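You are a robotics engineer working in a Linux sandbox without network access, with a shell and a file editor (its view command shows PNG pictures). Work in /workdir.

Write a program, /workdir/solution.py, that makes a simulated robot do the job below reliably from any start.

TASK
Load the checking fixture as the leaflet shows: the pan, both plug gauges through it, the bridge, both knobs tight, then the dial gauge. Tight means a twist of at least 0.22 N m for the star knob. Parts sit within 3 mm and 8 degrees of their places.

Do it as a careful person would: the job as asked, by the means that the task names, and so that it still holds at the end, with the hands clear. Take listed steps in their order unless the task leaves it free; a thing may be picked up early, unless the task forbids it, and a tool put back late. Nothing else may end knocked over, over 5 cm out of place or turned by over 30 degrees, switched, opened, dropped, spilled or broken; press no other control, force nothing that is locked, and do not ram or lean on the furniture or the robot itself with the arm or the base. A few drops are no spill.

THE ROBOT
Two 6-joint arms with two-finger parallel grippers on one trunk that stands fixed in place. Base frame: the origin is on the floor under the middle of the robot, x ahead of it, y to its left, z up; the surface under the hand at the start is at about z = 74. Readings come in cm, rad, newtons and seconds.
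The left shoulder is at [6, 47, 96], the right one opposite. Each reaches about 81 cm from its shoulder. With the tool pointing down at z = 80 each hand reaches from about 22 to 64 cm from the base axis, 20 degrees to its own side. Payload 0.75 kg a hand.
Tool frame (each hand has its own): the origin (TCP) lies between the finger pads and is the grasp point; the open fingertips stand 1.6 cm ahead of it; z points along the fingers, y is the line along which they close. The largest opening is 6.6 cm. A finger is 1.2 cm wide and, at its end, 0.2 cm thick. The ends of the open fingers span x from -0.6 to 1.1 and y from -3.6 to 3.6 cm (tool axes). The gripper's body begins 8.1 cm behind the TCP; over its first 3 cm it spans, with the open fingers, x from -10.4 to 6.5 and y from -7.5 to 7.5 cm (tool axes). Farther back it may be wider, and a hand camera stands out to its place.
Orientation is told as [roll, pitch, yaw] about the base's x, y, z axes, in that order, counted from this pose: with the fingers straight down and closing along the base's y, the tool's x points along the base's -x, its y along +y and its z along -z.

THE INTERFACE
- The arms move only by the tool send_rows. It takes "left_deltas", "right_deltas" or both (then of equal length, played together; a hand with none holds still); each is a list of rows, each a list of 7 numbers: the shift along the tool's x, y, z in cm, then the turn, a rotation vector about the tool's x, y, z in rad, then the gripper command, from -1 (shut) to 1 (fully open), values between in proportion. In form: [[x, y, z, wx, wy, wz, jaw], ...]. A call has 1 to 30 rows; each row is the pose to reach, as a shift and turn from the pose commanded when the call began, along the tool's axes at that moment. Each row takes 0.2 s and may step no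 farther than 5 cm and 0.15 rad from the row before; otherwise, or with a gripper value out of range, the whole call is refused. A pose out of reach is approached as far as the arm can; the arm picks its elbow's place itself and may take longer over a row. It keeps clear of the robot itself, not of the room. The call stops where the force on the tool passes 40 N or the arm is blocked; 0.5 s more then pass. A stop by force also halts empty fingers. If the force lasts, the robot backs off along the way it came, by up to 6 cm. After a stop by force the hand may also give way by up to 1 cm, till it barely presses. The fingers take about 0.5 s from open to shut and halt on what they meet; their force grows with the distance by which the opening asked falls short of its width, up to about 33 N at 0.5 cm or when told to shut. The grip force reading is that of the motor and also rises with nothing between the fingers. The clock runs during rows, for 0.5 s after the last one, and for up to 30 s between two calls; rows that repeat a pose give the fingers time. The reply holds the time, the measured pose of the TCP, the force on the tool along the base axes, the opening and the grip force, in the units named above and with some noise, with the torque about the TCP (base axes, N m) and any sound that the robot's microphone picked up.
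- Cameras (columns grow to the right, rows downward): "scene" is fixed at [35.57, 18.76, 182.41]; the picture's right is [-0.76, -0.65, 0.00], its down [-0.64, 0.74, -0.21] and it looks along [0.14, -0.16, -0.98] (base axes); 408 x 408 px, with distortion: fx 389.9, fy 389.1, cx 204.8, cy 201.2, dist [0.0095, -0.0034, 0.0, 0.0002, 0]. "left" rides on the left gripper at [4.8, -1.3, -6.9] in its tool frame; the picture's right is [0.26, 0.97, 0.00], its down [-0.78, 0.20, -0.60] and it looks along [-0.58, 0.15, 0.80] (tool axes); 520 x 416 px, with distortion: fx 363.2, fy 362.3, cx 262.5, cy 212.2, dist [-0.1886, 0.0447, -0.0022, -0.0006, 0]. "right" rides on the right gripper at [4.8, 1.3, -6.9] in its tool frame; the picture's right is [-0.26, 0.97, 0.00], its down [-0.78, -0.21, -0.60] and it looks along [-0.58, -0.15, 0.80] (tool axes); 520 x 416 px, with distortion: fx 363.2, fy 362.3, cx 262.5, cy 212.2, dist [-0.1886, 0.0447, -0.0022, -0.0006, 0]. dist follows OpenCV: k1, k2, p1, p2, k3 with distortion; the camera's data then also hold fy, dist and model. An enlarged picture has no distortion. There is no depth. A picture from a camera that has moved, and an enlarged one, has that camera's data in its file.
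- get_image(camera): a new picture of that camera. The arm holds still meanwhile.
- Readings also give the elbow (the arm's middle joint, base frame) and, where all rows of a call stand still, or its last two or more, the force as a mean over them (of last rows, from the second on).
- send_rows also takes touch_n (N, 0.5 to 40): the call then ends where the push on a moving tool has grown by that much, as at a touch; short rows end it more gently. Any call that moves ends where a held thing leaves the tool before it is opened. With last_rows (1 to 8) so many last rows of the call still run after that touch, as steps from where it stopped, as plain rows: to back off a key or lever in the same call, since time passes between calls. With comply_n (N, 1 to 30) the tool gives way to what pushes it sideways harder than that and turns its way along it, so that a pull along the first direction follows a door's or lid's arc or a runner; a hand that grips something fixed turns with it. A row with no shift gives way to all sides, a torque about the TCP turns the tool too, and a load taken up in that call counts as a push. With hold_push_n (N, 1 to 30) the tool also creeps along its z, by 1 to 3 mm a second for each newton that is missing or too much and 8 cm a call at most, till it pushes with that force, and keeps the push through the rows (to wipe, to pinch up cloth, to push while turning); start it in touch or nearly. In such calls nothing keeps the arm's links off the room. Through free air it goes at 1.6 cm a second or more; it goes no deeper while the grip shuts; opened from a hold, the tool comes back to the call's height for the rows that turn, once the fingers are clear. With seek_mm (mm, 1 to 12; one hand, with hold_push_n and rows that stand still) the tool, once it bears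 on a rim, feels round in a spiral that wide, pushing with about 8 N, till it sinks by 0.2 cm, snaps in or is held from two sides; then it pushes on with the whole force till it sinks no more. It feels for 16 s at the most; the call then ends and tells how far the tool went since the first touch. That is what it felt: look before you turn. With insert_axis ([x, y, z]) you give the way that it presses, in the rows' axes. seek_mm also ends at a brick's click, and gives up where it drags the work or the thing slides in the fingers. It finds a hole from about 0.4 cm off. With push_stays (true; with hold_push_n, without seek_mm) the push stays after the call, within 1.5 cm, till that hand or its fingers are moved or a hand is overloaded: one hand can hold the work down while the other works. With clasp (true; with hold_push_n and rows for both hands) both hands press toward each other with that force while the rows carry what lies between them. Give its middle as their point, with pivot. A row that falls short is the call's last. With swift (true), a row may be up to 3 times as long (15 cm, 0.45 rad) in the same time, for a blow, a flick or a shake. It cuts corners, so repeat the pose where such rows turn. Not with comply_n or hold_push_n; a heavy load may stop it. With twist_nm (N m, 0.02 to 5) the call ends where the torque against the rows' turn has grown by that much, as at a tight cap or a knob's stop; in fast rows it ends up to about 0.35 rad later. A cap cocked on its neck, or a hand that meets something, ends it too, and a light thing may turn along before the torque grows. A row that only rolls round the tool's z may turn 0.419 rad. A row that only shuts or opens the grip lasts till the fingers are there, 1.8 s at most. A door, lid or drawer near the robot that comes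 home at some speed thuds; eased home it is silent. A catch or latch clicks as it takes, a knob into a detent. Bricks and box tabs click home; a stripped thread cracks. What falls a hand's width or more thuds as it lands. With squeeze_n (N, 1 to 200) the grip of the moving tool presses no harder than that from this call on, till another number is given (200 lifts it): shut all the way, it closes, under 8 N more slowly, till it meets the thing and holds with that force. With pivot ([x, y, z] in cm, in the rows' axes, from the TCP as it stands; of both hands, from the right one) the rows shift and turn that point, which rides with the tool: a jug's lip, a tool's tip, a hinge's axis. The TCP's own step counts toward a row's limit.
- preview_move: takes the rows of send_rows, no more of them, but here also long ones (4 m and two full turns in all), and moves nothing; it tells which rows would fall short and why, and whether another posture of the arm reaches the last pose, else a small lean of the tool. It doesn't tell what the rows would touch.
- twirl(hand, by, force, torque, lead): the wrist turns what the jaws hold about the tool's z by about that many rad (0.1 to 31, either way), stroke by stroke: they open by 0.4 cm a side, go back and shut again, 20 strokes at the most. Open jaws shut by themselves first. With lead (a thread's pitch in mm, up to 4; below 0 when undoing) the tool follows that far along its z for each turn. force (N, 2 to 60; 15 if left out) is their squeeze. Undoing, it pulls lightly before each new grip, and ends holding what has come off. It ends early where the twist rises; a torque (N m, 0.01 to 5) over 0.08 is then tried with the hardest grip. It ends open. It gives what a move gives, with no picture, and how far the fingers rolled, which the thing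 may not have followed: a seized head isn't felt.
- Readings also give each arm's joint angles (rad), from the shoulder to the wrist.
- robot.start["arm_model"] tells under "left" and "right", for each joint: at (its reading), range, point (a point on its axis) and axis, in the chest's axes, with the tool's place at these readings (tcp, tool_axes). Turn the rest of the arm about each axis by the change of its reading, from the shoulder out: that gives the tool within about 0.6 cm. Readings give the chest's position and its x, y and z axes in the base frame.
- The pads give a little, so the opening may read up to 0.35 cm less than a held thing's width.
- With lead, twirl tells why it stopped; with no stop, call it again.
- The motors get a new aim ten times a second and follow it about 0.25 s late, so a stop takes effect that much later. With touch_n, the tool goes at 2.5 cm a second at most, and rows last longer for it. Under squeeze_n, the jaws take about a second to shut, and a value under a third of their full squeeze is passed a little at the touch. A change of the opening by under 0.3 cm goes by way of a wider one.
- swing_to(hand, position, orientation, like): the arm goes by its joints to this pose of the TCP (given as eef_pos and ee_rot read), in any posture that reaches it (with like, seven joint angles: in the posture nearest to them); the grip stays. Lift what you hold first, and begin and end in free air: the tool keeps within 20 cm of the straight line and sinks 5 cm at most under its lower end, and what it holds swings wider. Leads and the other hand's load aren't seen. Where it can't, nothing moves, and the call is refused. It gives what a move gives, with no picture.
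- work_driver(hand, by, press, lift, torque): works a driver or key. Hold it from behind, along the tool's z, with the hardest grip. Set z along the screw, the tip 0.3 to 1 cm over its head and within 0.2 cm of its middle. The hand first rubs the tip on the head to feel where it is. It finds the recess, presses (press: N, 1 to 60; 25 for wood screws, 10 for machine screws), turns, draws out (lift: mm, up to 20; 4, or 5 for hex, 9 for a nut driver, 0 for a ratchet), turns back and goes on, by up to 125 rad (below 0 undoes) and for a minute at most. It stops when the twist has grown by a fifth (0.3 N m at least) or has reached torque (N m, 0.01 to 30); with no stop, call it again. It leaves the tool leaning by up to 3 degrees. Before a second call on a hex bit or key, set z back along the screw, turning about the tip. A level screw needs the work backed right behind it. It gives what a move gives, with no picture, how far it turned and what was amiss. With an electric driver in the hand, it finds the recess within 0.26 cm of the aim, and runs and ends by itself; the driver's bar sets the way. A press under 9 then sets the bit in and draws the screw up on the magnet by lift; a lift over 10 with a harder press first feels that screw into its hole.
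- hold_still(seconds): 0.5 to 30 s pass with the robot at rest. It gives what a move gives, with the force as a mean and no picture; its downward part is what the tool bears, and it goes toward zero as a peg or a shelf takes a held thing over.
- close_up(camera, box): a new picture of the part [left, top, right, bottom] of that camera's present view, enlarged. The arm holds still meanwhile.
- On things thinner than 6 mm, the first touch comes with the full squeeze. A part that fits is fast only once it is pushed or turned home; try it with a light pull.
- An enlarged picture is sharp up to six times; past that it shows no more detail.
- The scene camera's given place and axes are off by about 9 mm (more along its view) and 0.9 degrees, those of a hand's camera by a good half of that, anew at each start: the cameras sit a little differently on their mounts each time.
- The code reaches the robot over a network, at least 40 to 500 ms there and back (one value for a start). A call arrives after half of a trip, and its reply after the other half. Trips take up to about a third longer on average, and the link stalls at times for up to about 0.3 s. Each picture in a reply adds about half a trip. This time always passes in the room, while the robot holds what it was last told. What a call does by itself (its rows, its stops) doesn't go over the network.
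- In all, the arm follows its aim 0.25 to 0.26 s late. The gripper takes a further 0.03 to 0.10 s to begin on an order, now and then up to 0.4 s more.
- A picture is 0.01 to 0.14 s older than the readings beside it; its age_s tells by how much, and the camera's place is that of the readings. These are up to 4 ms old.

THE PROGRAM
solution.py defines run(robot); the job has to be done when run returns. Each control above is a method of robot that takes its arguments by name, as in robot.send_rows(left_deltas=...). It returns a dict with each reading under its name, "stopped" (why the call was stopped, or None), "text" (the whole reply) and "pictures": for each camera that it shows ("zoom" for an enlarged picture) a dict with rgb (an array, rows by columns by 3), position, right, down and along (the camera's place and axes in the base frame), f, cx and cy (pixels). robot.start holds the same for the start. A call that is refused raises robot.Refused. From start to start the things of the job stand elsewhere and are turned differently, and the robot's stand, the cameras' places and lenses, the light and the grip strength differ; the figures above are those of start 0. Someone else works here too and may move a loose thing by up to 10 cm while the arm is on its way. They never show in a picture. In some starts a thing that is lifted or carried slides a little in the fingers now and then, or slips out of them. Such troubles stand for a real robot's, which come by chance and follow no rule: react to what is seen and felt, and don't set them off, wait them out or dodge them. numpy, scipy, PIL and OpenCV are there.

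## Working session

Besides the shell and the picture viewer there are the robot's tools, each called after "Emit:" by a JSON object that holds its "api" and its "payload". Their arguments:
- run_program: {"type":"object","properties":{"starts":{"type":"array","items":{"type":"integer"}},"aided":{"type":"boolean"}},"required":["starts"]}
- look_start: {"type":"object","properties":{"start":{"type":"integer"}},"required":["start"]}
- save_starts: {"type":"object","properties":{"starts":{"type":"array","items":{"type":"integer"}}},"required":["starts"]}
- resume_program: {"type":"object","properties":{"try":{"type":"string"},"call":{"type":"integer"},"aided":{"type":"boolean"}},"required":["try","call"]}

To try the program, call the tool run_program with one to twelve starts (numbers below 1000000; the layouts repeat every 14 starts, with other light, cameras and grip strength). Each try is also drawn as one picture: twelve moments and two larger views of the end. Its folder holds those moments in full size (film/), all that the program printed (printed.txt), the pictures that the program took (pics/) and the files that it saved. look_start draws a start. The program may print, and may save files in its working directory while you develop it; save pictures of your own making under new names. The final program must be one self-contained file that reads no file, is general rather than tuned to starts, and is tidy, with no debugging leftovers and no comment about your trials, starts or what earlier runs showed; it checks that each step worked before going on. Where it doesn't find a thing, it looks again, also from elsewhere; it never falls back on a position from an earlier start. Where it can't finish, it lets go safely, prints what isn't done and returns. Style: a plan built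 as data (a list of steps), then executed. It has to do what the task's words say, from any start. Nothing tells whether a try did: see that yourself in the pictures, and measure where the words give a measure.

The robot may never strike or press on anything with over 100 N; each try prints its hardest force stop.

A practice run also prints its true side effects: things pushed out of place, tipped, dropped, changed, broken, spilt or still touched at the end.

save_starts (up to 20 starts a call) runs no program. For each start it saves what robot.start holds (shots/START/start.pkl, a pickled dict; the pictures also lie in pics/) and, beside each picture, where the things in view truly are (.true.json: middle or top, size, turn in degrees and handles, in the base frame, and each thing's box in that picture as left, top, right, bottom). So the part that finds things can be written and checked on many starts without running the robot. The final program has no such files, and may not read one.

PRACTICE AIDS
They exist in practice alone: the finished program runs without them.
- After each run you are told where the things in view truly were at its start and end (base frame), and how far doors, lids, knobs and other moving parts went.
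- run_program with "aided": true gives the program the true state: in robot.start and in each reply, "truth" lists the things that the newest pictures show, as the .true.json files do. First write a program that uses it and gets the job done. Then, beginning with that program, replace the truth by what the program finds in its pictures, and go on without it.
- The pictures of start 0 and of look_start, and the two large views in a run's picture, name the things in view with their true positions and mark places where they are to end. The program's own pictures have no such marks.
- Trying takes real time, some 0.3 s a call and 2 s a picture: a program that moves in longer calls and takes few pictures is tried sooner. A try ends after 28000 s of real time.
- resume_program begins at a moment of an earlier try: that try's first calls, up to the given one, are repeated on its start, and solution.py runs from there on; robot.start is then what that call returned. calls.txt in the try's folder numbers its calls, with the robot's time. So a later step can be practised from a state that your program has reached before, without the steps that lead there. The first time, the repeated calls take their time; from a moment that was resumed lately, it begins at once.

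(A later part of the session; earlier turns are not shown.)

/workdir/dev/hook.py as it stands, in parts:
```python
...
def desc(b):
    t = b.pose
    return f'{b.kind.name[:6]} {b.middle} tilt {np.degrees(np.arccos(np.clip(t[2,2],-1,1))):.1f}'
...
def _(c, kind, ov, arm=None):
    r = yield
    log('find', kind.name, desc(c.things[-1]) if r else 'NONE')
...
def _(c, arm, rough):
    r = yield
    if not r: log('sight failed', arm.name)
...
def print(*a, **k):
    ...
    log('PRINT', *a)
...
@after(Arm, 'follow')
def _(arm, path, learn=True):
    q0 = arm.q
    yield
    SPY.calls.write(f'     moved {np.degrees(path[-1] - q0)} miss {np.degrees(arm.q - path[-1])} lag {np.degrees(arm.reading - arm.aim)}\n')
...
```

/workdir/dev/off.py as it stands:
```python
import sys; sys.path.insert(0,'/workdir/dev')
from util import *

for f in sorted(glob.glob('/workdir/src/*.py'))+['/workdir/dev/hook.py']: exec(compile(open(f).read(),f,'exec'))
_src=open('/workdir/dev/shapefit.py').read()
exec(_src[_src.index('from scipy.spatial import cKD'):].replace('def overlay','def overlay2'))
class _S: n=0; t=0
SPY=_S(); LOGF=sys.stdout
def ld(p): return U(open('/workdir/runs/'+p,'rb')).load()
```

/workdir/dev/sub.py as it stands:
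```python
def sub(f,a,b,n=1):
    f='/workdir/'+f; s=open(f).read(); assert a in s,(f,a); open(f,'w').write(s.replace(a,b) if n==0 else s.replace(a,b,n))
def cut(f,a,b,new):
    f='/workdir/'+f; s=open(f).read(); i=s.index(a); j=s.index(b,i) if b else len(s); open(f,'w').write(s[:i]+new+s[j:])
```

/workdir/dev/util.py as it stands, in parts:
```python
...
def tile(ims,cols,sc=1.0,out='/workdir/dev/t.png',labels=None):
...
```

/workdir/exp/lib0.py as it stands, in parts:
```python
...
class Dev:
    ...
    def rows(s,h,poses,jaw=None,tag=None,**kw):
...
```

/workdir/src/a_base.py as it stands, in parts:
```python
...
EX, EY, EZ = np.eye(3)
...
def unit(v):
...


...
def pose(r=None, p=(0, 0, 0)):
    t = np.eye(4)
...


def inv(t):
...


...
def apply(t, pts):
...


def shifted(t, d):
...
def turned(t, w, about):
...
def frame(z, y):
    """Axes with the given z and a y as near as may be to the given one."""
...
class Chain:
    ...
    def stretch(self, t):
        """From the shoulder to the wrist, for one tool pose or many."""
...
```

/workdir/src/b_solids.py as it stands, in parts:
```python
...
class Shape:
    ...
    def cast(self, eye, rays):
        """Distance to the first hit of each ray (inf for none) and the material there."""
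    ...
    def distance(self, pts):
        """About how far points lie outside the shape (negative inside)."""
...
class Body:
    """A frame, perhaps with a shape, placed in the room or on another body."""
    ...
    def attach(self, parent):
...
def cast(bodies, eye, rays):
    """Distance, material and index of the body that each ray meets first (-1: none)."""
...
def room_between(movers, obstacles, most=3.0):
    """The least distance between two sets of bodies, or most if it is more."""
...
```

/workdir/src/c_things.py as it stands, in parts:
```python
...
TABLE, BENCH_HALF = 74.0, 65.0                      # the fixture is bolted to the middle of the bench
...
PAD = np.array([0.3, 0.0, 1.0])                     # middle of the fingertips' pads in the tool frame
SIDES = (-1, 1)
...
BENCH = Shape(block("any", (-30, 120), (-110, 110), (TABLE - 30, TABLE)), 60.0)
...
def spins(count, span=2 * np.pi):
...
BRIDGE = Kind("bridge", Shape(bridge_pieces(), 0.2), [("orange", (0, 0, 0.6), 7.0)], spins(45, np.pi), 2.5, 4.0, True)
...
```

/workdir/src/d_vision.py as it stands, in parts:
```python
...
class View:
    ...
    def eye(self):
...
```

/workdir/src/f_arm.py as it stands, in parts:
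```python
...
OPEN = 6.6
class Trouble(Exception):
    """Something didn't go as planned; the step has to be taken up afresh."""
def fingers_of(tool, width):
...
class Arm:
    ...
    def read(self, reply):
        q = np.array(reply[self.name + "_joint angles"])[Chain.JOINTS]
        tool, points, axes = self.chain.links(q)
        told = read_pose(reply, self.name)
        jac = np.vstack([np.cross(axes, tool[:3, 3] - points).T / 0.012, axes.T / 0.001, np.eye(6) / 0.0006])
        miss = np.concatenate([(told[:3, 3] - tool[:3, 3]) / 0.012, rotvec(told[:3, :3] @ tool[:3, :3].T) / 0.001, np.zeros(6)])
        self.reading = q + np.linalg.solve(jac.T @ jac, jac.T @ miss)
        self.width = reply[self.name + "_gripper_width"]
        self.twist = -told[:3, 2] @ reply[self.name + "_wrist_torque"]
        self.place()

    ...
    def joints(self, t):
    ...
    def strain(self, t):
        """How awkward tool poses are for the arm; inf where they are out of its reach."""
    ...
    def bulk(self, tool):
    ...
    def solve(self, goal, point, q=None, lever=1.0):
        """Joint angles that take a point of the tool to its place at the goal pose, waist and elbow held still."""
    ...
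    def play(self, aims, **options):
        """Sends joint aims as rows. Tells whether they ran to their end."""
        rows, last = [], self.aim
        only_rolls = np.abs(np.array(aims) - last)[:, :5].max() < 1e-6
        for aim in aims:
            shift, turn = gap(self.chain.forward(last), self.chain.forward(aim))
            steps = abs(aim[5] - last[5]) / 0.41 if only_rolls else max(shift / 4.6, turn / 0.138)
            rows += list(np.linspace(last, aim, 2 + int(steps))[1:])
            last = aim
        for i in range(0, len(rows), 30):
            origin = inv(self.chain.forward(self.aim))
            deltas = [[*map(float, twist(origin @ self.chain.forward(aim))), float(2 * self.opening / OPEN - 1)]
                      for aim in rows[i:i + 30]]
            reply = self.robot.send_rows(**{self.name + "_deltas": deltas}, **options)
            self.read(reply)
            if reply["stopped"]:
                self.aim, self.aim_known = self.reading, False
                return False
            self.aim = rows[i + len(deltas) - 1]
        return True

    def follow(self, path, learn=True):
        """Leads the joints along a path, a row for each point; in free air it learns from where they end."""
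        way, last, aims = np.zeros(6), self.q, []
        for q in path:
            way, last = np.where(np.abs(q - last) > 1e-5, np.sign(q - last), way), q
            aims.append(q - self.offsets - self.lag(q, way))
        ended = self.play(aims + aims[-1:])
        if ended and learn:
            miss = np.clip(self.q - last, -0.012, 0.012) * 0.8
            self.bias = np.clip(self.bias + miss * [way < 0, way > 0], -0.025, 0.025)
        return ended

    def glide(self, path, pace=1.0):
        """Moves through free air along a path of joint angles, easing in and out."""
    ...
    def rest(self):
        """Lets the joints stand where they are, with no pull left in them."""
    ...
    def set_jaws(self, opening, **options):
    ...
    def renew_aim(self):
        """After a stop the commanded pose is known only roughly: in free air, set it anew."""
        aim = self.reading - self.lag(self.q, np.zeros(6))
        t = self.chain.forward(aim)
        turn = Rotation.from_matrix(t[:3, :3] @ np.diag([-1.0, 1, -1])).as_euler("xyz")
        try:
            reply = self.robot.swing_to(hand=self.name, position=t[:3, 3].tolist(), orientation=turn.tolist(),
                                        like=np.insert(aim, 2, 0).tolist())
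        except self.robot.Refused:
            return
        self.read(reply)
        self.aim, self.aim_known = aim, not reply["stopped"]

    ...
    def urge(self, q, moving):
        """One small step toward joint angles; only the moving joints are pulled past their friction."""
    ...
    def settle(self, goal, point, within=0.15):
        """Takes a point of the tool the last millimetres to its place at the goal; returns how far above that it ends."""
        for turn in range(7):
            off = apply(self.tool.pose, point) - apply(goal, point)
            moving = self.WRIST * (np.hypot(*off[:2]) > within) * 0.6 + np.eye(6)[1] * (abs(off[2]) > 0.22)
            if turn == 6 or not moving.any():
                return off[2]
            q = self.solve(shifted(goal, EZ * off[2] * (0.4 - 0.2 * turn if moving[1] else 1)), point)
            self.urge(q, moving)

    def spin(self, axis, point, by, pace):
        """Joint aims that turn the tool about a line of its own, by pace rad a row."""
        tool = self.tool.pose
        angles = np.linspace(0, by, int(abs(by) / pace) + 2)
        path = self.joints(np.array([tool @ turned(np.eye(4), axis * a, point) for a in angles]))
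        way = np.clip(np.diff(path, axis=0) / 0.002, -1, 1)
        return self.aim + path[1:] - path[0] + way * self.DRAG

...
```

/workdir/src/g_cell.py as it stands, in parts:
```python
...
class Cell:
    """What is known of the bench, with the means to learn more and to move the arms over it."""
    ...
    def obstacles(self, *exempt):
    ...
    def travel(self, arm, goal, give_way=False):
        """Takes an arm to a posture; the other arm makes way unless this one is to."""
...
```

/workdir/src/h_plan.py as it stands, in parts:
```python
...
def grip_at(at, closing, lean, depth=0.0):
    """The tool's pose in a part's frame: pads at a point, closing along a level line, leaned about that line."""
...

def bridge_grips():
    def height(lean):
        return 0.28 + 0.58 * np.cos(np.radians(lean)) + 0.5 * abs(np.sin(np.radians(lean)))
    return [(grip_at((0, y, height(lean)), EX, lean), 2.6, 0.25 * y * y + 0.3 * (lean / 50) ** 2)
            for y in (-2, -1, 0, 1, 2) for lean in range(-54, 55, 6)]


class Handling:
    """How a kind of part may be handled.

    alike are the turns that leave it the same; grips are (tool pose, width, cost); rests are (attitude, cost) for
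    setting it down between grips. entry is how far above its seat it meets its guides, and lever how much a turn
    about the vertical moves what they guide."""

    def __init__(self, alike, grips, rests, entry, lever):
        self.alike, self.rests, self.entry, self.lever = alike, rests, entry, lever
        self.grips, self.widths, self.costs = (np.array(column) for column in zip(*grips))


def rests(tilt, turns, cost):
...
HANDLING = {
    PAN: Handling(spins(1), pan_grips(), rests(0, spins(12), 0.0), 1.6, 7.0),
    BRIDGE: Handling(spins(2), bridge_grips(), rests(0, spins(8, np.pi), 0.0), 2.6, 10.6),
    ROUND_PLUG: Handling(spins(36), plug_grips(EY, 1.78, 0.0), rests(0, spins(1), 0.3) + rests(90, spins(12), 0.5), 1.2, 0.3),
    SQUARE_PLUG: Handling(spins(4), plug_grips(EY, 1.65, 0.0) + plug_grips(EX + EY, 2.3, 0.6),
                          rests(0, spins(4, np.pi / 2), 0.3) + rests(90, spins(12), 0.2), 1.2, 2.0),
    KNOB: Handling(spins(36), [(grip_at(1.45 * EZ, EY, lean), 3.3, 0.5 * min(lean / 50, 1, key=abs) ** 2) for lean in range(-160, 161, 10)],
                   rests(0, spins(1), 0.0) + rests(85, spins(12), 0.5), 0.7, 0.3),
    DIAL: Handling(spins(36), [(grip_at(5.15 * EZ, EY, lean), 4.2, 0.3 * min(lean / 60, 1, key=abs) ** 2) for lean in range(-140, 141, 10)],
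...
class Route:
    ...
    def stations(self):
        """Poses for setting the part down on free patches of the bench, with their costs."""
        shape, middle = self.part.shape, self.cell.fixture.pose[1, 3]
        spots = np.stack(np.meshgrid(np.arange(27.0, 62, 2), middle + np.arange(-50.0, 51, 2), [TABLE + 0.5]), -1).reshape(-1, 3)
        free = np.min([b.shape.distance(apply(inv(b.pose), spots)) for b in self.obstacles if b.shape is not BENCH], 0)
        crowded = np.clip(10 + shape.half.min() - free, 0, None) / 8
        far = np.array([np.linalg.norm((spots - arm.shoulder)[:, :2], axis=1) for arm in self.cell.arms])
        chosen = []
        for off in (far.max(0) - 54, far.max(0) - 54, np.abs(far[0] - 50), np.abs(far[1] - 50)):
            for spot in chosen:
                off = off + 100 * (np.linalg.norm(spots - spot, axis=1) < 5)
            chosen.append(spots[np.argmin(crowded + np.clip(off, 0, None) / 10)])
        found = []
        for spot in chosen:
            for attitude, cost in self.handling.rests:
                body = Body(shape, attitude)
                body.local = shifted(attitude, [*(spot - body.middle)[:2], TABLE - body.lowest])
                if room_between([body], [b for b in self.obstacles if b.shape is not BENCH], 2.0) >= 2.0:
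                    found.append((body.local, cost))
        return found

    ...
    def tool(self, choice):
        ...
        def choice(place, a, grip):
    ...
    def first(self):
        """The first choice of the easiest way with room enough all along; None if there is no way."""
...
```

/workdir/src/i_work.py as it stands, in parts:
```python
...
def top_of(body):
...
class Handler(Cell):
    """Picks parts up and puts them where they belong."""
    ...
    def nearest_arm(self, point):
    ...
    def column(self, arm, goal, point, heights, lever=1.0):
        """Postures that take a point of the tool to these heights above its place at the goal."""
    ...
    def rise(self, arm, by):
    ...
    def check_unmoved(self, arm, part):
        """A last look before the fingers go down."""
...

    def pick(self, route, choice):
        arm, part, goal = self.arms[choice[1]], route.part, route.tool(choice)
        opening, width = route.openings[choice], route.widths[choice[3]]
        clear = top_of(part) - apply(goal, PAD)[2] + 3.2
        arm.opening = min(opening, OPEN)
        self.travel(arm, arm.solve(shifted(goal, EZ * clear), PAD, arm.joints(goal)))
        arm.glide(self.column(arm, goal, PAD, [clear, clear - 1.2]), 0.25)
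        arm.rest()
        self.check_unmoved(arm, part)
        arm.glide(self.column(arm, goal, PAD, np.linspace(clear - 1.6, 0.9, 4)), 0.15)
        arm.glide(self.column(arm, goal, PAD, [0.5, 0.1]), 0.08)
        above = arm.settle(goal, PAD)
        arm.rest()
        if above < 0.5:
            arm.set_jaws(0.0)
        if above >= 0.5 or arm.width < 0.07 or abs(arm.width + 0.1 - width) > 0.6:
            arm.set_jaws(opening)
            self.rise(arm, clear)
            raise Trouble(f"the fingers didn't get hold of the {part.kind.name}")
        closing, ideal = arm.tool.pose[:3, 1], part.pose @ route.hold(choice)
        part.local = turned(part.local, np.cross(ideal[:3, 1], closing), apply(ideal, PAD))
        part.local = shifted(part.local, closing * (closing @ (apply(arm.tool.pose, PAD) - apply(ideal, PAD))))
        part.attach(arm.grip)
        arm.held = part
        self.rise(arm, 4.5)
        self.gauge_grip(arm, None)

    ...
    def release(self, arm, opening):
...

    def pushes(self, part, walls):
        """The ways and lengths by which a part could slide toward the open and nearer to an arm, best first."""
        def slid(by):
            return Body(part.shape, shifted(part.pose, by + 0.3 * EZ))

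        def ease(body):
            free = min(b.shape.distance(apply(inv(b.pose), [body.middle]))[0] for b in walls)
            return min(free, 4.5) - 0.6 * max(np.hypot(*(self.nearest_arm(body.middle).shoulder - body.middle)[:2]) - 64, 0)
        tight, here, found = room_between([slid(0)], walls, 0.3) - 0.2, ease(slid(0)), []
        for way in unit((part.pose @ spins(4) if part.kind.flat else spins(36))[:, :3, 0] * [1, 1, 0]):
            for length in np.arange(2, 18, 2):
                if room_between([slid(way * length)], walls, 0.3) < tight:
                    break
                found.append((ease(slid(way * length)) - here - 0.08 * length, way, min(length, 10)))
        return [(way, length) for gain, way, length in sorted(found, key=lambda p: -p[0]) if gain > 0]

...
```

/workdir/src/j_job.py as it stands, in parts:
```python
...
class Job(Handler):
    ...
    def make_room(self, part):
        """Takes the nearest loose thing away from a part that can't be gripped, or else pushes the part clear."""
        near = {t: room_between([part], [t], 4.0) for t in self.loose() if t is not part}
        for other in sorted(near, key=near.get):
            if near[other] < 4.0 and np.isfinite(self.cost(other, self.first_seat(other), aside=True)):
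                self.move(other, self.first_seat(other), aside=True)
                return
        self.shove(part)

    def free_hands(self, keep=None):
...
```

```bash
cd /workdir && cat > dev/p20.py <<'E'
from sub import *
# arm
sub('src/f_arm.py','''            self.read(reply)
            if reply["stopped"]:
                self.aim, self.aim_known = self.reading, False
                return False
            self.aim = rows[i + len(deltas) - 1]
''','''            self.read(reply)
            if self.stop:
                self.aim, self.aim_known = self.reading, False
                return False
            self.aim = rows[i + len(deltas) - 1]
            self.aim_known &= "out of reach" not in reply["text"]
''')
sub('src/f_arm.py','''        self.width = reply[self.name + "_gripper_width"]
''','''        self.width, self.stop = reply[self.name + "_gripper_width"], reply.get("stopped") or ""
''')
sub('src/f_arm.py','aim, not reply["stopped"]','aim, not self.stop')
cut('src/f_arm.py','        for turn in range(7):\n            off = apply(self.tool.pose, point)','    def spin(','''        tries = 0
        for turn in range(7):
            off = apply(self.tool.pose, point) - apply(goal, point)
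            moving = self.WRIST * (np.hypot(*off[:2]) > within) * 0.6 + np.eye(6)[1] * ((off[2] > 0.22) + 0.6 * (off[2] < -0.4))
            if turn == 6 or not moving.any():
                return off[2]
            short = 0.4 - 0.2 * tries if off[2] > 0.22 else 0.5 if moving[1] else 1.0
            tries = (tries + 1) * (off[2] > 0.22)
            self.urge(self.solve(shifted(goal, EZ * off[2] * short), point), moving)

''')
sub('src/f_arm.py','def follow(self, path, learn=True):','def follow(self, path):')
sub('src/f_arm.py','a row for each point; in free air it learns from where they end','a row for each point, and learns from where they end')
sub('src/f_arm.py','if ended and learn:','if ended:')
sub('dev/hook.py','def _(arm, path, learn=True):','def _(arm, path):')
# plan
cut('src/h_plan.py','def bridge_grips','class Handling','''def bridge_grips(places, slants):
    def grip(y, lean, slant):
        at = np.array([0, y, 0.28 + 0.58 * np.cos(lean) + 0.5 * abs(np.sin(lean)) + 1.5 * abs(slant)])
        return turned(grip_at(at, EX, np.degrees(lean)), EY * slant, at)
    return [(grip(y, lean, slant), 2.6, (y / max(places)) ** 2 + 0.4 * lean ** 2 + 30 * slant ** 2)
            for y in places for lean in np.radians(range(-54, 55, 6)) for slant in slants]


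''')
sub('src/h_plan.py','''    about the vertical moves what they guide."""

    def __init__(self, alike, grips, rests, entry, lever):
        self.alike, self.rests, self.entry, self.lever = alike, rests, entry, lever
''','''    about the vertical moves what they guide. drags are grips that will only do for sliding it over the bench."""

    def __init__(self, alike, grips, rests, entry, lever, drags=()):
        self.alike, self.rests, self.entry, self.lever, self.drags = alike, rests, entry, lever, drags
''')
sub('src/h_plan.py','''    BRIDGE: Handling(spins(2), bridge_grips(), rests(0, spins(8, np.pi), 0.0), 2.6, 10.6),
''','''    BRIDGE: Handling(spins(2), bridge_grips(range(-2, 3), [0.0]), rests(0, spins(8, np.pi), 0.0), 2.6, 10.6,
                     bridge_grips(range(-10, 11, 2), np.linspace(-0.2, 0.2, 5))),
''')
sub('src/h_plan.py','rests(0, spins(1), 0.0) + rests(85, spins(12), 0.5), 0.7','rests(0, spins(1), 0.0) + rests(85, spins(12), 0.5) + rests(97, spins(12), 2.0), 0.7')
sub('src/h_plan.py','''        found = []
        for spot in chosen:
            for attitude, cost in self.handling.rests:
''','''        found, makeshifts = [], [(turn @ pose(self.part.pose[:3, :3]), 6.0) for turn in spins(8) if self.holder is not None]
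        for spot in chosen:
            for attitude, cost in self.handling.rests + makeshifts:
''')
# work
cut('src/i_work.py','    def pick(self','        closing, ideal =','''    def take_hold(self, arm, part, goal, width, opening):
        """Lowers the open fingers round a part, and shuts them."""
        clear = top_of(part) - apply(goal, PAD)[2] + 3.2
        arm.opening = min(opening, OPEN)
        self.travel(arm, arm.solve(shifted(goal, EZ * clear), PAD, arm.joints(goal)))
        arm.glide(self.column(arm, goal, PAD, [clear, clear - 1.2]), 0.25)
        arm.rest()
        self.check_unmoved(arm, part)
        arm.glide(self.column(arm, goal, PAD, np.linspace(clear - 1.6, 0.9, 4)), 0.15)
        arm.glide(self.column(arm, goal, PAD, [0.5, 0.1]), 0.08)
        above = arm.settle(goal, PAD)
        arm.rest()
        if above < 0.5:
            arm.set_jaws(0.0)
        if above >= 0.5 or arm.width < 0.07 or abs(arm.width + 0.1 - width) > 0.6:
            arm.set_jaws(opening)
            self.rise(arm, clear)
            raise Trouble(f"the fingers didn't get hold of the {part.kind.name}")

    def pick(self, route, choice):
        arm, part = self.arms[choice[1]], route.part
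        self.take_hold(arm, part, route.tool(choice), route.widths[choice[3]], route.openings[choice])
''')
cut('src/i_work.py','    def pushes(self',None,'''    # parts that can't be picked up where they lie
    def slides(self, part, walls, turns):
        """The ways and lengths by which a part could slide toward the open and nearer to an arm, best first."""
        def slid(by):
            return Body(part.shape, shifted(part.pose, by + 0.3 * EZ))

        def ease(body):
            free = min(b.shape.distance(apply(inv(b.pose), [body.middle]))[0] for b in walls)
            return min(free, 4.5) - 0.4 * max(np.hypot(*(self.nearest_arm(body.middle).shoulder - body.middle)[:2]) - 54, 0)
        tight, here, found = room_between([slid(0)], walls, 0.3) - 0.2, ease(slid(0)), []
        for way in unit(turns[:, :3, 0] * [1, 1, 0]):
            for length in np.arange(2, 10 + part.shape.radius, 2):
                if room_between([slid(way * length)], walls, 0.3) < tight:
                    break
                found.append((ease(slid(way * length)) - here - 0.08 * length, way, length))
        return [(way, length) for gain, way, length in sorted(found, key=lambda p: -p[0]) if gain > 0]

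    def free_line(self, arm, lines, costs, opening, part, walls):
        """Which line of tool poses is the easiest of those that keep the hand off the walls and begin clear of a part."""
        costs = costs + arm.strain(lines).max(1)
        for i in np.argsort(costs)[:min(np.isfinite(costs).sum(), 40)]:
            hands = (fingers_of(Body(None, tool), opening) + arm.bulk(Body(None, tool)) for tool in lines[i])
            if all(room_between(hand, walls + [part, Body(BENCH)] * (k == 0), 0.2) >= 0.2 for k, hand in enumerate(hands)):
                return lines[i]
        return None

    def drag(self, part, walls):
        """Slides a part over the bench, held wherever it can be. Tells whether there was a way to."""
        handling = HANDLING[part.kind]
        grips, widths, costs = (np.array(column) for column in zip(*handling.drags))
        tools, opening = (part.pose @ handling.alike[:, None] @ grips).reshape(-1, 1, 4, 4), widths[0] + 1.2
        for (way, length), arm in product(self.slides(part, walls, part.pose @ spins(36)), self.arms):
            steps = np.array([pose(p=way * s) for s in np.linspace(0, length, 8)])
            line = self.free_line(arm, steps @ tools, np.tile(costs, len(handling.alike)), opening, part, walls)
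            if line is not None:
                self.take_hold(arm, part, line[0], widths[0], opening)
                part.attach(arm.grip)
                arm.held = part
                try:
                    arm.glide(arm.joints(steps[1:] @ shifted(arm.tool.pose, 0.2 * EZ)), 0.12)
                finally:
                    self.release(arm, opening)
                    part.local = pose(frame(EZ, part.pose[:3, 1]), [*part.pose[:2, 3], TABLE])
                return True
        return False

    def shove(self, part, walls):
        """Pushes a part over the bench with shut fingers. Tells whether there was a way to."""
        tips = np.array([0.3, 0, 1.6])
        turns = np.array([s @ grip_at(0 * EZ, EY, lean) for s in spins(24) for lean in range(-56, 57, 8)])[:, :3, :3]
        slides = self.slides(part, walls, part.pose @ spins(4) if part.kind.flat else spins(36))
        offsets = [0.0] + [side * part.shape.radius * share for share in (0.3, 0.6, 0.8) for side in SIDES if part.kind.flat]
        for (way, length), offset, height, arm in product(slides, offsets, (part.lowest + 0.7, top_of(part) - 0.9), self.arms):
            through = part.middle + offset * np.cross(EZ, way)
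            behind = 30 - cast([part], through - 30 * way, way[None])[0][0]
            if not np.isfinite(behind):
                continue
            start = (through - way * (behind + 1.2)) * [1, 1, 0] + EZ * height
            lines = np.array([[pose(r, start + way * s - r @ tips) for s in np.linspace(0, min(length, 10) + 0.8, 6)] for r in turns])
            line = self.free_line(arm, lines, turns[:, 2, 2], 0.0, part, walls)
            if line is not None:
                arm.opening = 0.0
                self.travel(arm, arm.solve(shifted(line[0], 7 * EZ), tips, arm.joints(line[0])))
                self.check_unmoved(arm, part)
                arm.glide(self.column(arm, line[0], tips, [5, 3, 1.5, 0.3]), 0.15)
                arm.settle(line[0], tips)
                self.things.remove(part)
                arm.glide(arm.joints(line), 0.1)
                self.rise(arm, 7.0)
                return True
        return False
''')
# job
sub('src/j_job.py','''or else pushes the part clear."""''','''or else slides the part clear."""''')
sub('src/j_job.py','''        self.shove(part)
''','''        walls = [b for b in self.obstacles(part) if b.shape is not BENCH]
        if not (HANDLING[part.kind].drags and self.drag(part, walls) or self.shove(part, walls)):
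            raise Trouble(f"there is no way to take the {part.kind.name}")
''')
E
PYTHONPATH=dev python3 dev/p20.py && cat > dev/t4.py <<'E'
from off import *
import time
class Stop(Exception): pass
def th(self, arm, part, goal, width, opening):
    print('take', arm.name, goal[:3,3], 'z', goal[:3,2], 'y', goal[:3,1], 'in part', apply(inv(part.pose), goal[:3,3]), arm.strain(goal), arm.joints(goal)); raise Stop
Handler.take_hold=th
for f in ('0115','0130'):
    c,v,a=ld(f'014_start5/dbg/{f}_inspect.pkl'); part=a[1]
    for t in c.things: print(desc(t))
    walls=[b for b in c.obstacles(part) if b.shape is not BENCH]
    t=time.time(); s=c.slides(part,walls,part.pose@spins(36)); print(s[:5],len(s),time.time()-t)
    fl=c.free_line
    def f2(arm,lines,*a):
        r=fl(arm,lines,*a); print(arm.name,lines[0,-1,:3,3]-lines[0,0,:3,3], r is not None); return r
    c.free_line=f2
    try: print(c.drag(part,walls))
    except Stop: pass
    print(time.time()-t)
    part.local=shifted(part.local,s[0][0]*s[0][1]); print(c.cost(part,'bridge'))
E
export OMP_NUM_THREADS=1; cd dev && python3 t4.py
```

```text
fixtur [51.52 -6.38 78.3 ] tilt 0.0
leafle [81.58 -4.17 87.3 ] tilt 0.0
rack [ 52.75 -34.86  76.8 ] tilt 0.0
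bridge [63.98  9.11 74.59] tilt 0.0
pan [47.21 23.21 75.4 ] tilt 0.0
round  [ 55.06 -56.44  74.79] tilt 89.7
square [ 66.91 -25.25  76.2 ] tilt 0.5
star k [ 52.84 -34.35  76.6 ] tilt 0.6
star k [ 47.09 -45.76  75.3 ] tilt 45.1
dial g [ 39.21 -24.28  75.32] tilt 66.3
[(array([-0.07,  1.  ,  0.  ]), np.float64(22.0)), (array([-0.07,  1.  ,  0.  ]), np.float64(20.0)), (array([-0.07,  1.  ,  0.  ]), np.float64(18.0)), (array([-0.07,  1.  ,  0.  ]), np.float64(16.0)), (array([-0.07,  1.  ,  0.  ]), np.float64(14.0))] 61 0.14188504219055176
left [-1.57 21.94  0.  ] False
right [-1.57 21.94  0.  ] False
left [-1.43 19.95  0.  ] False
right [-1.43 19.95  0.  ] False
left [-1.29 17.95  0.  ] False
right [-1.29 17.95  0.  ] False
left [-1.15 15.96  0.  ] False
right [-1.15 15.96  0.  ] False
left [-1.   13.96  0.  ] False
right [-1.   13.96  0.  ] False
left [-0.86 11.97  0.  ] False
right [-0.86 11.97  0.  ] False
left [-0.72  9.97  0.  ] False
right [-0.72  9.97  0.  ] False
left [-0.57  7.98  0.  ] False
right [-0.57  7.98  0.  ] False
left [-1.46  5.82  0.  ] False
right [-1.46  5.82  0.  ] False
left [ 1.85 17.9   0.  ] False
right [ 1.85 17.9   0.  ] False
left [ 2.05 19.89  0.  ] False
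right [ 2.05 19.89  0.  ] False
left [ 1.64 15.92  0.  ] False
right [ 1.64 15.92  0.  ] False
left [-0.43  5.98  0.  ] False
right [-0.43  5.98  0.  ] False
left [ 2.26 21.88  0.  ] False
right [ 2.26 21.88  0.  ] False
left [ 1.44 13.93  0.  ] False
right [ 1.44 13.93  0.  ] False
left [ 1.23 11.94  0.  ] False
right [ 1.23 11.94  0.  ] False
left [1.03 9.95 0.  ] False
right [1.03 9.95 0.  ] False
left [0.82 7.96 0.  ] False
right [0.82 7.96 0.  ] False
left [0.62 5.97 0.  ] False
right [0.62 5.97 0.  ] False
left [2.19 7.69 0.  ] False
right [2.19 7.69 0.  ] False
left [2.74 9.62 0.  ] False
right [2.74 9.62 0.  ] False
left [ 3.29 11.54  0.  ] False
right [ 3.29 11.54  0.  ] False
left [1.64 5.77 0.  ] False
right [1.64 5.77 0.  ] False
left [ 3.83 13.46  0.  ] False
right [ 3.83 13.46  0.  ] False
left [ 4.38 15.39  0.  ] False
right [ 4.38 15.39  0.  ] False
left [ 4.93 17.31  0.  ] False
right [ 4.93 17.31  0.  ] False
left [ 5.48 19.24  0.  ] False
right [ 5.48 19.24  0.  ] False
left [2.62 5.4  0.  ] False
right [2.62 5.4  0.  ] False
left [-1.63  3.65  0.  ] False
right [-1.63  3.65  0.  ] False
left [-0.97  3.88  0.  ] False
right [-0.97  3.88  0.  ] False
left [ 6.03 21.16  0.  ] False
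right [ 6.03 21.16  0.  ] False
left [3.49 7.2  0.  ] False
right [3.49 7.2  0.  ] False
left [2.87 2.78 0.  ] False
right [2.87 2.78 0.  ] False
left [-0.29  3.99  0.  ] False
right [-0.29  3.99  0.  ] False
left [2.35 3.24 0.  ] False
right [2.35 3.24 0.  ] False
left [1.75 3.6  0.  ] False
right [1.75 3.6  0.  ] False
left [0.41 3.98 0.  ] False
right [0.41 3.98 0.  ] False
left [3.52 4.86 0.  ] False
right [3.52 4.86 0.  ] False
left [ 6.11 12.59  0.  ] False
right [ 6.11 12.59  0.  ] False
left [1.1  3.85 0.  ] False
right [1.1  3.85 0.  ] False
left [3.31 2.24 0.  ] False
right [3.31 2.24 0.  ] False
left [ 6.99 14.39  0.  ] False
right [ 6.99 14.39  0.  ] False
left [1.66 1.12 0.  ] False
right [1.66 1.12 0.  ] False
left [1.83 0.82 0.  ] False
right [1.83 0.82 0.  ] False
left [1.44 1.39 0.  ] False
right [1.44 1.39 0.  ] False
left [1.94 0.49 0.  ] False
right [1.94 0.49 0.  ] False
left [1.17 1.62 0.  ] False
right [1.17 1.62 0.  ] False
left [1.99 0.14 0.  ] False
right [1.99 0.14 0.  ] False
left [0.87 1.8  0.  ] False
right [0.87 1.8  0.  ] False
left [ 1.99 -0.21  0.  ] False
right [ 1.99 -0.21  0.  ] False
left [4.37 9.   0.  ] False
right [4.37 9.   0.  ] False
left [0.55 1.92 0.  ] False
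right [0.55 1.92 0.  ] False
left [ 1.92 -0.55  0.  ] False
right [ 1.92 -0.55  0.  ] False
left [0.21 1.99 0.  ] False
right [0.21 1.99 0.  ] False
left [3.65 1.63 0.  ] False
right [3.65 1.63 0.  ] False
left [ 1.8  -0.87  0.  ] False
right [ 1.8  -0.87  0.  ] False
left [-0.14  1.99  0.  ] False
right [-0.14  1.99  0.  ] False
left [ 1.62 -1.17  0.  ] False
right [ 1.62 -1.17  0.  ] False
left [-0.49  1.94  0.  ] False
right [-0.49  1.94  0.  ] False
left [ 2.78 -2.87  0.  ] False
right [ 2.78 -2.87  0.  ] False
left [ 1.39 -1.44  0.  ] False
right [ 1.39 -1.44  0.  ] False
False
1.5848133563995361
[0 0s] route bridge 2.3 l@s0(63,33) lean12 a12 o1.8 c0.7 > l@4(29,4) lean12 a12 o1.8 c0.3 > r@4(29,6) lean18 a18 o1.8 c0.1 > r@0(52,-6) lean18 a18 o1.8 c0.1
2.3165134453858647
fixtur [51.52 -6.38 78.3 ] tilt 0.0
leafle [81.58 -4.17 87.3 ] tilt 0.0
rack [ 52.75 -34.86  76.8 ] tilt 0.0
pan [47.21 23.21 75.4 ] tilt 0.0
round  [ 55.06 -56.44  74.79] tilt 89.7
square [ 66.91 -25.25  76.2 ] tilt 0.5
star k [ 52.84 -34.35  76.6 ] tilt 0.6
star k [ 47.09 -45.76  75.3 ] tilt 45.1
dial g [ 39.21 -24.28  75.32] tilt 66.3
bridge [65.75  8.91 74.59] tilt 0.0
[(array([-0.28,  0.96,  0.  ]), np.float64(22.0)), (array([-0.28,  0.96,  0.  ]), np.float64(18.0)), (array([-0.28,  0.96,  0.  ]), np.float64(16.0)), (array([-0.28,  0.96,  0.  ]), np.float64(20.0)), (array([-0.28,  0.96,  0.  ]), np.float64(14.0))] 52 0.17287278175354004
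left [-6.07 21.15  0.  ] False
right [-6.07 21.15  0.  ] False
left [-4.97 17.3   0.  ] False
right [-4.97 17.3   0.  ] False
left [-4.41 15.38  0.  ] False
right [-4.41 15.38  0.  ] False
left [-5.52 19.22  0.  ] False
right [-5.52 19.22  0.  ] False
left [-3.86 13.46  0.  ] False
right [-3.86 13.46  0.  ] False
left [-2.31 21.88  0.  ] False
right [-2.31 21.88  0.  ] False
left [-2.1  19.89  0.  ] False
right [-2.1  19.89  0.  ] False
left [-3.31 11.53  0.  ] False
right [-3.31 11.53  0.  ] False
left [-1.89 17.9   0.  ] False
right [-1.89 17.9   0.  ] False
left [-1.68 15.91  0.  ] False
right [-1.68 15.91  0.  ] False
left [-2.76  9.61  0.  ] False
right [-2.76  9.61  0.  ] False
left [-3.51  7.19  0.  ] False
right [-3.51  7.19  0.  ] False
left [-1.47 13.92  0.  ] False
right [-1.47 13.92  0.  ] False
left [-1.26 11.93  0.  ] False
right [-1.26 11.93  0.  ] False
left [-2.21  7.69  0.  ] False
right [-2.21  7.69  0.  ] False
left [-1.05  9.94  0.  ] False
right [-1.05  9.94  0.  ] False
left [-0.84  7.96  0.  ] False
right [-0.84  7.96  0.  ] False
left [ 1.39 19.95  0.  ] False
right [ 1.39 19.95  0.  ] False
left [ 1.53 21.95  0.  ] False
right [ 1.53 21.95  0.  ] False
left [ 1.25 17.96  0.  ] False
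right [ 1.25 17.96  0.  ] False
left [ 1.11 15.96  0.  ] False
right [ 1.11 15.96  0.  ] False
left [ 0.97 13.97  0.  ] False
right [ 0.97 13.97  0.  ] False
left [-2.63  5.39  0.  ] False
right [-2.63  5.39  0.  ] False
left [-1.66  5.77  0.  ] False
right [-1.66  5.77  0.  ] False
left [ 0.83 11.97  0.  ] False
right [ 0.83 11.97  0.  ] False
left [0.69 9.98 0.  ] False
right [0.69 9.98 0.  ] False
left [-3.53  4.85  0.  ] False
right [-3.53  4.85  0.  ] False
left [-0.63  5.97  0.  ] False
right [-0.63  5.97  0.  ] False
left [0.56 7.98 0.  ] False
right [0.56 7.98 0.  ] False
left [0.42 5.99 0.  ] False
right [0.42 5.99 0.  ] False
left [1.45 5.82 0.  ] False
right [1.45 5.82 0.  ] False
left [ 3.38 13.59  0.  ] False
right [ 3.38 13.59  0.  ] False
left [0.97 3.88 0.  ] False
right [0.97 3.88 0.  ] False
left [ 3.87 15.53  0.  ] False
right [ 3.87 15.53  0.  ] False
left [ 4.35 17.47  0.  ] False
right [ 4.35 17.47  0.  ] False
left [0.28 3.99 0.  ] False
right [0.28 3.99 0.  ] False
left [1.12 1.66 0.  ] False
right [1.12 1.66 0.  ] False
left [1.93 7.76 0.  ] False
right [1.93 7.76 0.  ] False
left [ 4.83 19.41  0.  ] False
right [ 4.83 19.41  0.  ] False
left [0.81 1.83 0.  ] False
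right [0.81 1.83 0.  ] False
left [1.63 3.65 0.  ] False
right [1.63 3.65 0.  ] False
left [0.48 1.94 0.  ] False
right [0.48 1.94 0.  ] False
left [1.39 1.44 0.  ] False
right [1.39 1.44 0.  ] False
left [ 5.32 21.35  0.  ] False
right [ 5.32 21.35  0.  ] False
left [-0.42  3.98  0.  ] False
right [-0.42  3.98  0.  ] False
left [0.14 2.   0.  ] False
right [0.14 2.   0.  ] False
left [-0.21  1.99  0.  ] False
right [-0.21  1.99  0.  ] False
left [2.42 9.7  0.  ] False
right [2.42 9.7  0.  ] False
left [-1.1   3.84  0.  ] False
right [-1.1   3.84  0.  ] False
left [1.62 1.18 0.  ] False
right [1.62 1.18 0.  ] False
left [-0.55  1.92  0.  ] False
right [-0.55  1.92  0.  ] False
left [-1.75  3.59  0.  ] False
right [-1.75  3.59  0.  ] False
False
1.471134901046753
[0 0s] route bridge 1.4 l@s0(60,30) lean6 a6 o1.8 c0.0 > l@13(29,-7) lean6 a6 o1.8 c0.0 > r@13(29,-6) lean18 a18 o1.8 c0.0 > r@0(52,-7) lean18 a18 o1.8 c0.1
1.4445954587583312
```

```bash
cd /workdir && cat > dev/t5.py <<'E'
from off import *
c,v,a=ld(f'014_start5/dbg/0115_inspect.pkl'); part=a[1]
print(c.fixture.pose, part.pose)
walls=[b for b in c.obstacles(part) if b.shape is not BENCH]
h=HANDLING[BRIDGE]
grips, widths, costs = (np.array(column) for column in zip(*h.drags))
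tools=(part.pose @ h.alike[:, None] @ grips).reshape(-1,4,4); arm=c.arms[0]
s=arm.strain(tools)+np.tile(costs,2); print(np.isfinite(s).sum())
for i in np.argsort(s)[:12]:
    hand=fingers_of(Body(None,tools[i]),3.8)+arm.bulk(Body(None,tools[i]))
    print(s[i].round(2),tools[i][:3,3],tools[i][:3,2],[round(room_between(hand,[b]),2) for b in walls+[part,Body(BENCH)]], np.linalg.norm(arm.chain.stretch(inv(arm.base)@tools[i])))
E
export OMP_NUM_THREADS=1; cd dev && python3 t5.py
```

```text
[[ 1.   -0.01 -0.   51.52]
 [ 0.01  1.    0.   -6.38]
 [ 0.   -0.    1.   74.  ]
 [ 0.    0.    0.    1.  ]] [[-0.99 -0.1  -0.   63.98]
 [ 0.1  -0.99 -0.    9.11]
 [-0.   -0.    1.   73.99]
 [ 0.    0.    0.    1.  ]]
0
inf [65.11 18.41 76.12] [-0.03  0.82 -0.58] [np.float64(2.47), np.float64(1.45), 3.0, 3.0, 3.0, 3.0, 3.0, 3.0, 3.0, 3.0, np.float64(0.03), np.float64(0.17)] 76.2720236824887
inf [65.03 18.42 75.99] [ 0.02  0.81 -0.58] [np.float64(2.45), np.float64(2.04), 3.0, 3.0, 3.0, 3.0, 3.0, 3.0, 3.0, 3.0, np.float64(-0.09), np.float64(0.2)] 75.19993637735716
inf [64.95 18.43 75.84] [ 0.08  0.8  -0.59] [np.float64(2.16), np.float64(2.69), 3.0, 3.0, 3.0, 3.0, 3.0, 3.0, 3.0, 3.0, np.float64(-0.22), np.float64(0.25)] 74.13675612714754
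inf [64.86 18.44 75.99] [ 0.14  0.8  -0.58] [np.float64(2.11), np.float64(2.67), 3.0, 3.0, 3.0, 3.0, 3.0, 3.0, 3.0, 3.0, np.float64(-0.06), np.float64(0.2)] 73.05942352552188
inf [64.78 18.45 76.12] [ 0.2   0.79 -0.58] [np.float64(1.86), 3.0, 3.0, 3.0, 3.0, 3.0, 3.0, 3.0, 3.0, 3.0, np.float64(0.1), np.float64(0.17)] 72.01312611607747
inf [65.13 18.5  76.2 ] [-0.06  0.75 -0.66] [3.0, np.float64(1.68), 3.0, 3.0, 3.0, 3.0, 3.0, 3.0, 3.0, 3.0, np.float64(0.36), np.float64(0.17)] 75.70891968573329
inf [65.04 18.51 76.06] [ 0.01  0.75 -0.67] [np.float64(2.89), np.float64(2.35), 3.0, 3.0, 3.0, 3.0, 3.0, 3.0, 3.0, 3.0, np.float64(0.45), np.float64(0.21)] 74.47702113453835
inf [64.95 18.52 75.92] [ 0.08  0.74 -0.67] [np.float64(2.53), np.float64(2.82), 3.0, 3.0, 3.0, 3.0, 3.0, 3.0, 3.0, 3.0, np.float64(0.56), np.float64(0.25)] 73.2523558270268
inf [64.87 18.53 76.06] [ 0.14  0.73 -0.67] [np.float64(2.38), 3.0, 3.0, 3.0, 3.0, 3.0, 3.0, 3.0, 3.0, 3.0, np.float64(0.45), np.float64(0.21)] 72.02015880043098
inf [64.78 18.54 76.2 ] [ 0.21  0.73 -0.66] [np.float64(2.15), 3.0, 3.0, 3.0, 3.0, 3.0, 3.0, 3.0, 3.0, 3.0, np.float64(0.36), np.float64(0.17)] 70.82082990746959
inf [65.15 18.6  76.26] [-0.08  0.68 -0.73] [3.0, np.float64(1.89), 3.0, 3.0, 3.0, 3.0, 3.0, 3.0, 3.0, 3.0, np.float64(0.35), np.float64(0.17)] 75.11192437379525
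inf [65.06 18.61 76.12] [-0.01  0.67 -0.74] [3.0, np.float64(2.63), 3.0, 3.0, 3.0, 3.0, 3.0, 3.0, 3.0, 3.0, np.float64(0.47), np.float64(0.21)] 73.73099890091937
```

```bash
cd /workdir && cat >> dev/t5.py <<'E'
far=np.linalg.norm(arm.chain.stretch(inv(arm.base)@tools),axis=-1); print(arm.shoulder)
for i in np.argsort(far)[:12]: print(far[i],tools[i][:3,3],tools[i][:3,2],arm.joints(tools[i])-arm.offsets)
E
export OMP_NUM_THREADS=1; cd dev && python3 t5.py | tail -13; grep calibrated ../runs/014_start*/log.txt | cut -c1-150
```

```text
[ 4.28 46.43 96.1 ]
60.59221904011963 [64.95 19.83 76.02] [ 0.12 -0.52 -0.85] [0.29 1.31 0.43 0.49 1.21 1.48]
60.60035051177248 [64.85 19.42 76.29] [ 0.1  -0.6  -0.79] [ 0.27  1.32  0.43  0.61  1.21 -1.74]
60.60913402183475 [64.83 19.32 76.31] [ 0.12 -0.52 -0.85] [ 0.3   1.31  0.43  0.49  1.21 -1.65]
60.62383724266877 [64.97 19.9  75.95] [ 0.1  -0.6  -0.79] [0.26 1.33 0.43 0.61 1.22 1.39]
60.70842933526679 [64.92 19.75 76.07] [ 0.14 -0.42 -0.9 ] [0.33 1.29 0.43 0.36 1.21 1.56]
60.7395952971568 [64.87 19.52 76.26] [ 0.08 -0.68 -0.73] [ 0.24  1.35  0.43  0.73  1.23 -1.82]
60.76542348101829 [64.82 19.21 76.31] [ 0.14 -0.42 -0.9 ] [ 0.34  1.29  0.43  0.36  1.21 -1.57]
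60.803092907257565 [64.99 19.96 75.86] [ 0.08 -0.68 -0.73] [0.24 1.35 0.43 0.73 1.23 1.31]
60.92621912558297 [64.65 17.43 76.29] [ 0.1  -0.6  -0.79] [ 0.3   1.32  0.43  0.6   1.2  -1.71]
60.933649948349256 [64.77 17.91 75.95] [ 0.1  -0.6  -0.79] [0.3  1.33 0.43 0.61 1.2  1.42]
60.96206593975661 [64.74 17.84 76.02] [ 0.12 -0.52 -0.85] [0.33 1.31 0.43 0.48 1.19 1.51]
60.97014927931972 [64.9  19.67 76.11] [ 0.16 -0.33 -0.93] [0.36 1.28 0.43 0.24 1.22 1.64]
```

```bash
cd /workdir && cat > dev/p21.py <<'E'
from sub import *
cut('src/i_work.py','    def slides(self','    def free_line','''    def slides(self, part, walls, turns, offsets, holds):
        """How a part could slide so that one of its holds comes into the open and nearer to an arm, best first.

        Each slide is a way, how far beside the part's middle it is pushed, and a length."""
        def slid(way, offset, length):
            spread = part.shape.radius / 2
            rate = length / (spread ** 2 + offset ** 2)
            return Body(part.shape, shifted(turned(part.pose, -EZ * rate * offset, part.middle), way * rate * spread ** 2 + 0.3 * EZ))

        def ease(body):
            points = apply(body.pose, holds)
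            free = np.min([b.shape.distance(apply(inv(b.pose), points)) for b in walls], 0)
            far = np.min([np.linalg.norm((points - arm.shoulder)[:, :2], axis=1) for arm in self.arms], 0)
            return (np.minimum(free, 4.5) - 0.4 * np.maximum(far - 54, 0)).max()
        lying, found = slid(EX, 0, 0), []
        tight, here = room_between([lying], walls, 0.3) - 0.2, ease(lying)
        for way, offset in product(unit(turns[:, :3, 0] * [1, 1, 0]), offsets):
            for length in np.arange(2, 10 + part.shape.radius * (offset == 0), 2):
                body = slid(way, offset, length)
                if room_between([body], walls, 0.3) < tight:
                    break
                found.append((ease(body) - here - 0.08 * length, way, offset, length))
        return [move for gain, *move in sorted(found, key=lambda p: -p[0]) if gain > 0.3]

''')
sub('src/i_work.py','walls + [part, Body(BENCH)] * (k == 0), 0.2) >= 0.2','walls + [part, Body(BENCH)] * (k == 0), 0.15) >= 0.15')
sub('src/i_work.py','for (way, length), arm in product(self.slides(part, walls, part.pose @ spins(36)), self.arms):',
 'for (way, _, length), arm in product(self.slides(part, walls, part.pose @ spins(36), [0], [part.shape.centre]), self.arms):')
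cut('src/i_work.py','        slides = self.slides(part, walls, part.pose @ spins(4)','            through =','''        offsets = part.shape.radius * np.array([0, 0.4, -0.4, 0.8, -0.8] if part.kind.flat else [0])
        holds = [part.shape.centre] + [apply(grip, PAD) for grip, _, _ in HANDLING[part.kind].drags[::20]]
        slides = self.slides(part, walls, part.pose @ spins(4) if part.kind.flat else spins(36), offsets, holds)
        for (way, offset, length), height, arm in product(slides, (part.lowest + 0.7, top_of(part) - 0.9), self.arms):
''')
sub('src/i_work.py','(behind + 1.2)','(behind + 1.3)')
sub('src/h_plan.py','+ 1.5 * abs(slant)','+ 1.7 * abs(slant)')
E
PYTHONPATH=dev python3 dev/p21.py && cat > dev/t4.py <<'E'
from off import *
import time
class Stop(Exception): pass
def th(self, arm, goal, *a):
    raise Stop
Handler.take_hold=th; Cell.travel=th
for f in ('0115','0130'):
    c,v,a=ld(f'014_start5/dbg/{f}_inspect.pkl'); part=a[1]
    walls=[b for b in c.obstacles(part) if b.shape is not BENCH]
    fl=c.free_line; sl=c.slides
    def f2(arm,lines,*a):
        r=fl(arm,lines,*a)
        if r is not None: print(arm.name,'from',r[0,:3,3],'by',r[-1,:3,3]-r[0,:3,3],'z',r[0,:3,2],'x',r[0,:3,0],arm.joints(r[0]))
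        return r
    def s2(*a):
        r=sl(*a); print(len(r),r[:3]); return r
    c.free_line=f2; c.slides=s2
    for fn in (c.drag,c.shove):
        t=time.time()
        try: print(fn.__name__,fn(part,walls))
        except Stop: pass
        print(time.time()-t)
E
export OMP_NUM_THREADS=1; cd dev && python3 t4.py
```

```text
56 [[array([-0.07,  1.  ,  0.  ]), 0, np.float64(22.0)], [array([-0.07,  1.  ,  0.  ]), 0, np.float64(20.0)], [array([-0.07,  1.  ,  0.  ]), 0, np.float64(18.0)]]
drag False
1.1220483779907227
20 [[array([-0.99,  0.1 , -0.  ]), np.float64(-4.991311775890429), np.float64(6.0)], [array([-0.99,  0.1 , -0.  ]), np.float64(-9.982623551780858), np.float64(8.0)], [array([-0.99,  0.1 , -0.  ]), np.float64(-4.991311775890429), np.float64(4.0)]]
shove False
0.7829947471618652
46 [[array([-0.28,  0.96,  0.  ]), 0, np.float64(22.0)], [array([-0.28,  0.96,  0.  ]), 0, np.float64(18.0)], [array([-0.28,  0.96,  0.  ]), 0, np.float64(16.0)]]
drag False
0.8817648887634277
17 [[array([-1.  ,  0.07, -0.  ]), np.float64(-4.991311775890429), np.float64(8.0)], [array([-1.  ,  0.07, -0.  ]), np.float64(-4.991311775890429), np.float64(6.0)], [array([-1.  ,  0.07, -0.  ]), np.float64(-9.982623551780858), np.float64(8.0)]]
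shove False
0.8946003913879395
```

```bash
cd /workdir && cat > dev/t5.py <<'E'
from off import *
for f,fn in (('0115','shove'),('0130','drag')):
    c,v,a=ld(f'014_start5/dbg/{f}_inspect.pkl'); part=a[1]
    walls=[b for b in c.obstacles(part) if b.shape is not BENCH]
    print(walls[1].pose[:3,3],walls[1].pose[:3,0],part.pose[:3,1])
    N=[0]
    def f2(arm,lines,costs,opening,part,walls):
        s=costs+arm.strain(lines).max(1); N[0]+=1
        if arm.name=='left' and N[0]<9:
            print('n',np.isfinite(s).sum(), lines[0,0,:3,3])
            for i in np.argsort(s)[:min(3,np.isfinite(s).sum())]:
                t=lines[i,0]; hand=fingers_of(Body(None,t),opening)+arm.bulk(Body(None,t))
                print('  ',s[i].round(2),t[:3,3],t[:3,2],np.array([room_between(hand,[b]) for b in walls+[part,Body(BENCH)]]))
    c.free_line=f2
    getattr(c,fn)(part,walls)
E
export OMP_NUM_THREADS=1; cd dev && python3 t5.py; ls ../runs/014_start5 ../runs/014_start5/film
```

```text
[71.34 -3.9  74.  ] [ 1.   -0.03  0.  ] [-0.1  -0.99 -0.  ]
n 12 [65.92 13.81 75.84]
   -0.45 [65.69 13.81 75.55] [ 0.74 -0.   -0.67] [ 2.35  3.    3.   -0.57  3.    3.    3.    3.    3.    3.   -0.31 -0.63]
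   -0.45 [66.09 13.81 75.99] [ 0.74  0.   -0.67] [ 2.48  3.    3.    3.    3.    3.    3.    3.    3.    3.   -0.22  0.33]
   -0.44 [66.51 14.37 76.12] [ 0.45 -0.45 -0.77] [ 3.    3.    3.    3.    3.    3.    3.    3.    3.    3.   -0.05  0.38]
n 12 [65.92 13.81 75.42]
   -0.45 [65.69 13.81 75.12] [ 0.74 -0.   -0.67] [ 2.06  3.    3.   -0.31  3.    3.    3.    3.    3.    3.   -0.55 -1.05]
   -0.44 [66.09 13.81 75.57] [ 0.74  0.   -0.67] [ 2.5   3.    3.    3.    3.    3.    3.    3.    3.    3.   -0.45 -0.1 ]
   -0.43 [66.51 14.37 75.69] [ 0.45 -0.45 -0.77] [ 3.    3.    3.    3.    3.    3.    3.    3.    3.    3.   -0.28 -0.05]
n 25 [66.43 18.77 75.84]
   -0.64 [67.17 19.19 76.22] [ 0.37 -0.37 -0.85] [3.   3.   3.   3.   3.   3.   3.   3.   3.   3.   0.06 0.44]
   -0.61 [67.02 18.93 76.22] [ 0.51 -0.14 -0.85] [3.   3.   3.   3.   3.   3.   3.   3.   3.   3.   0.08 0.44]
   -0.59 [66.49 18.77 75.9 ] [ 0.53 -0.   -0.85] [ 3.    3.    3.    0.76  3.    3.    3.    3.    3.    3.   -0.03  0.46]
n 21 [66.43 18.77 75.42]
   -0.63 [67.17 19.19 75.79] [ 0.37 -0.37 -0.85] [ 3.    3.    3.    3.    3.    3.    3.    3.    3.    3.   -0.16  0.01]
   -0.6 [67.02 18.93 75.79] [ 0.51 -0.14 -0.85] [ 3.    3.    3.    3.    3.    3.    3.    3.    3.    3.   -0.11  0.01]
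   -0.59 [66.49 18.77 75.47] [ 0.53 -0.   -0.85] [ 3.    3.    3.    0.43  3.    3.    3.    3.    3.    3.   -0.23  0.03]
[71.34 -3.9  74.  ] [ 1.   -0.03  0.  ] [0.07 1.   0.  ]
n 0 [64.93 -0.42 76.16]
n 0 [64.93 -0.42 76.16]
n 0 [64.93 -0.42 76.16]
n 0 [64.93 -0.42 76.16]
../runs/014_start5:
calls.txt
calls_dev.txt
dbg
film
film.png
log.txt
pics
printed.txt
solution.py

../runs/014_start5/film:
00_0s.png
01_17s.png
02_37s.png
03_58s.png
04_80s.png
05_100s.png
06_118s.png
07_150s.png
08_179s.png
09_216s.png
10_254s.png
11_295s.png
```

View /workdir/runs/014_start5/dbg/0115_inspect.jpg

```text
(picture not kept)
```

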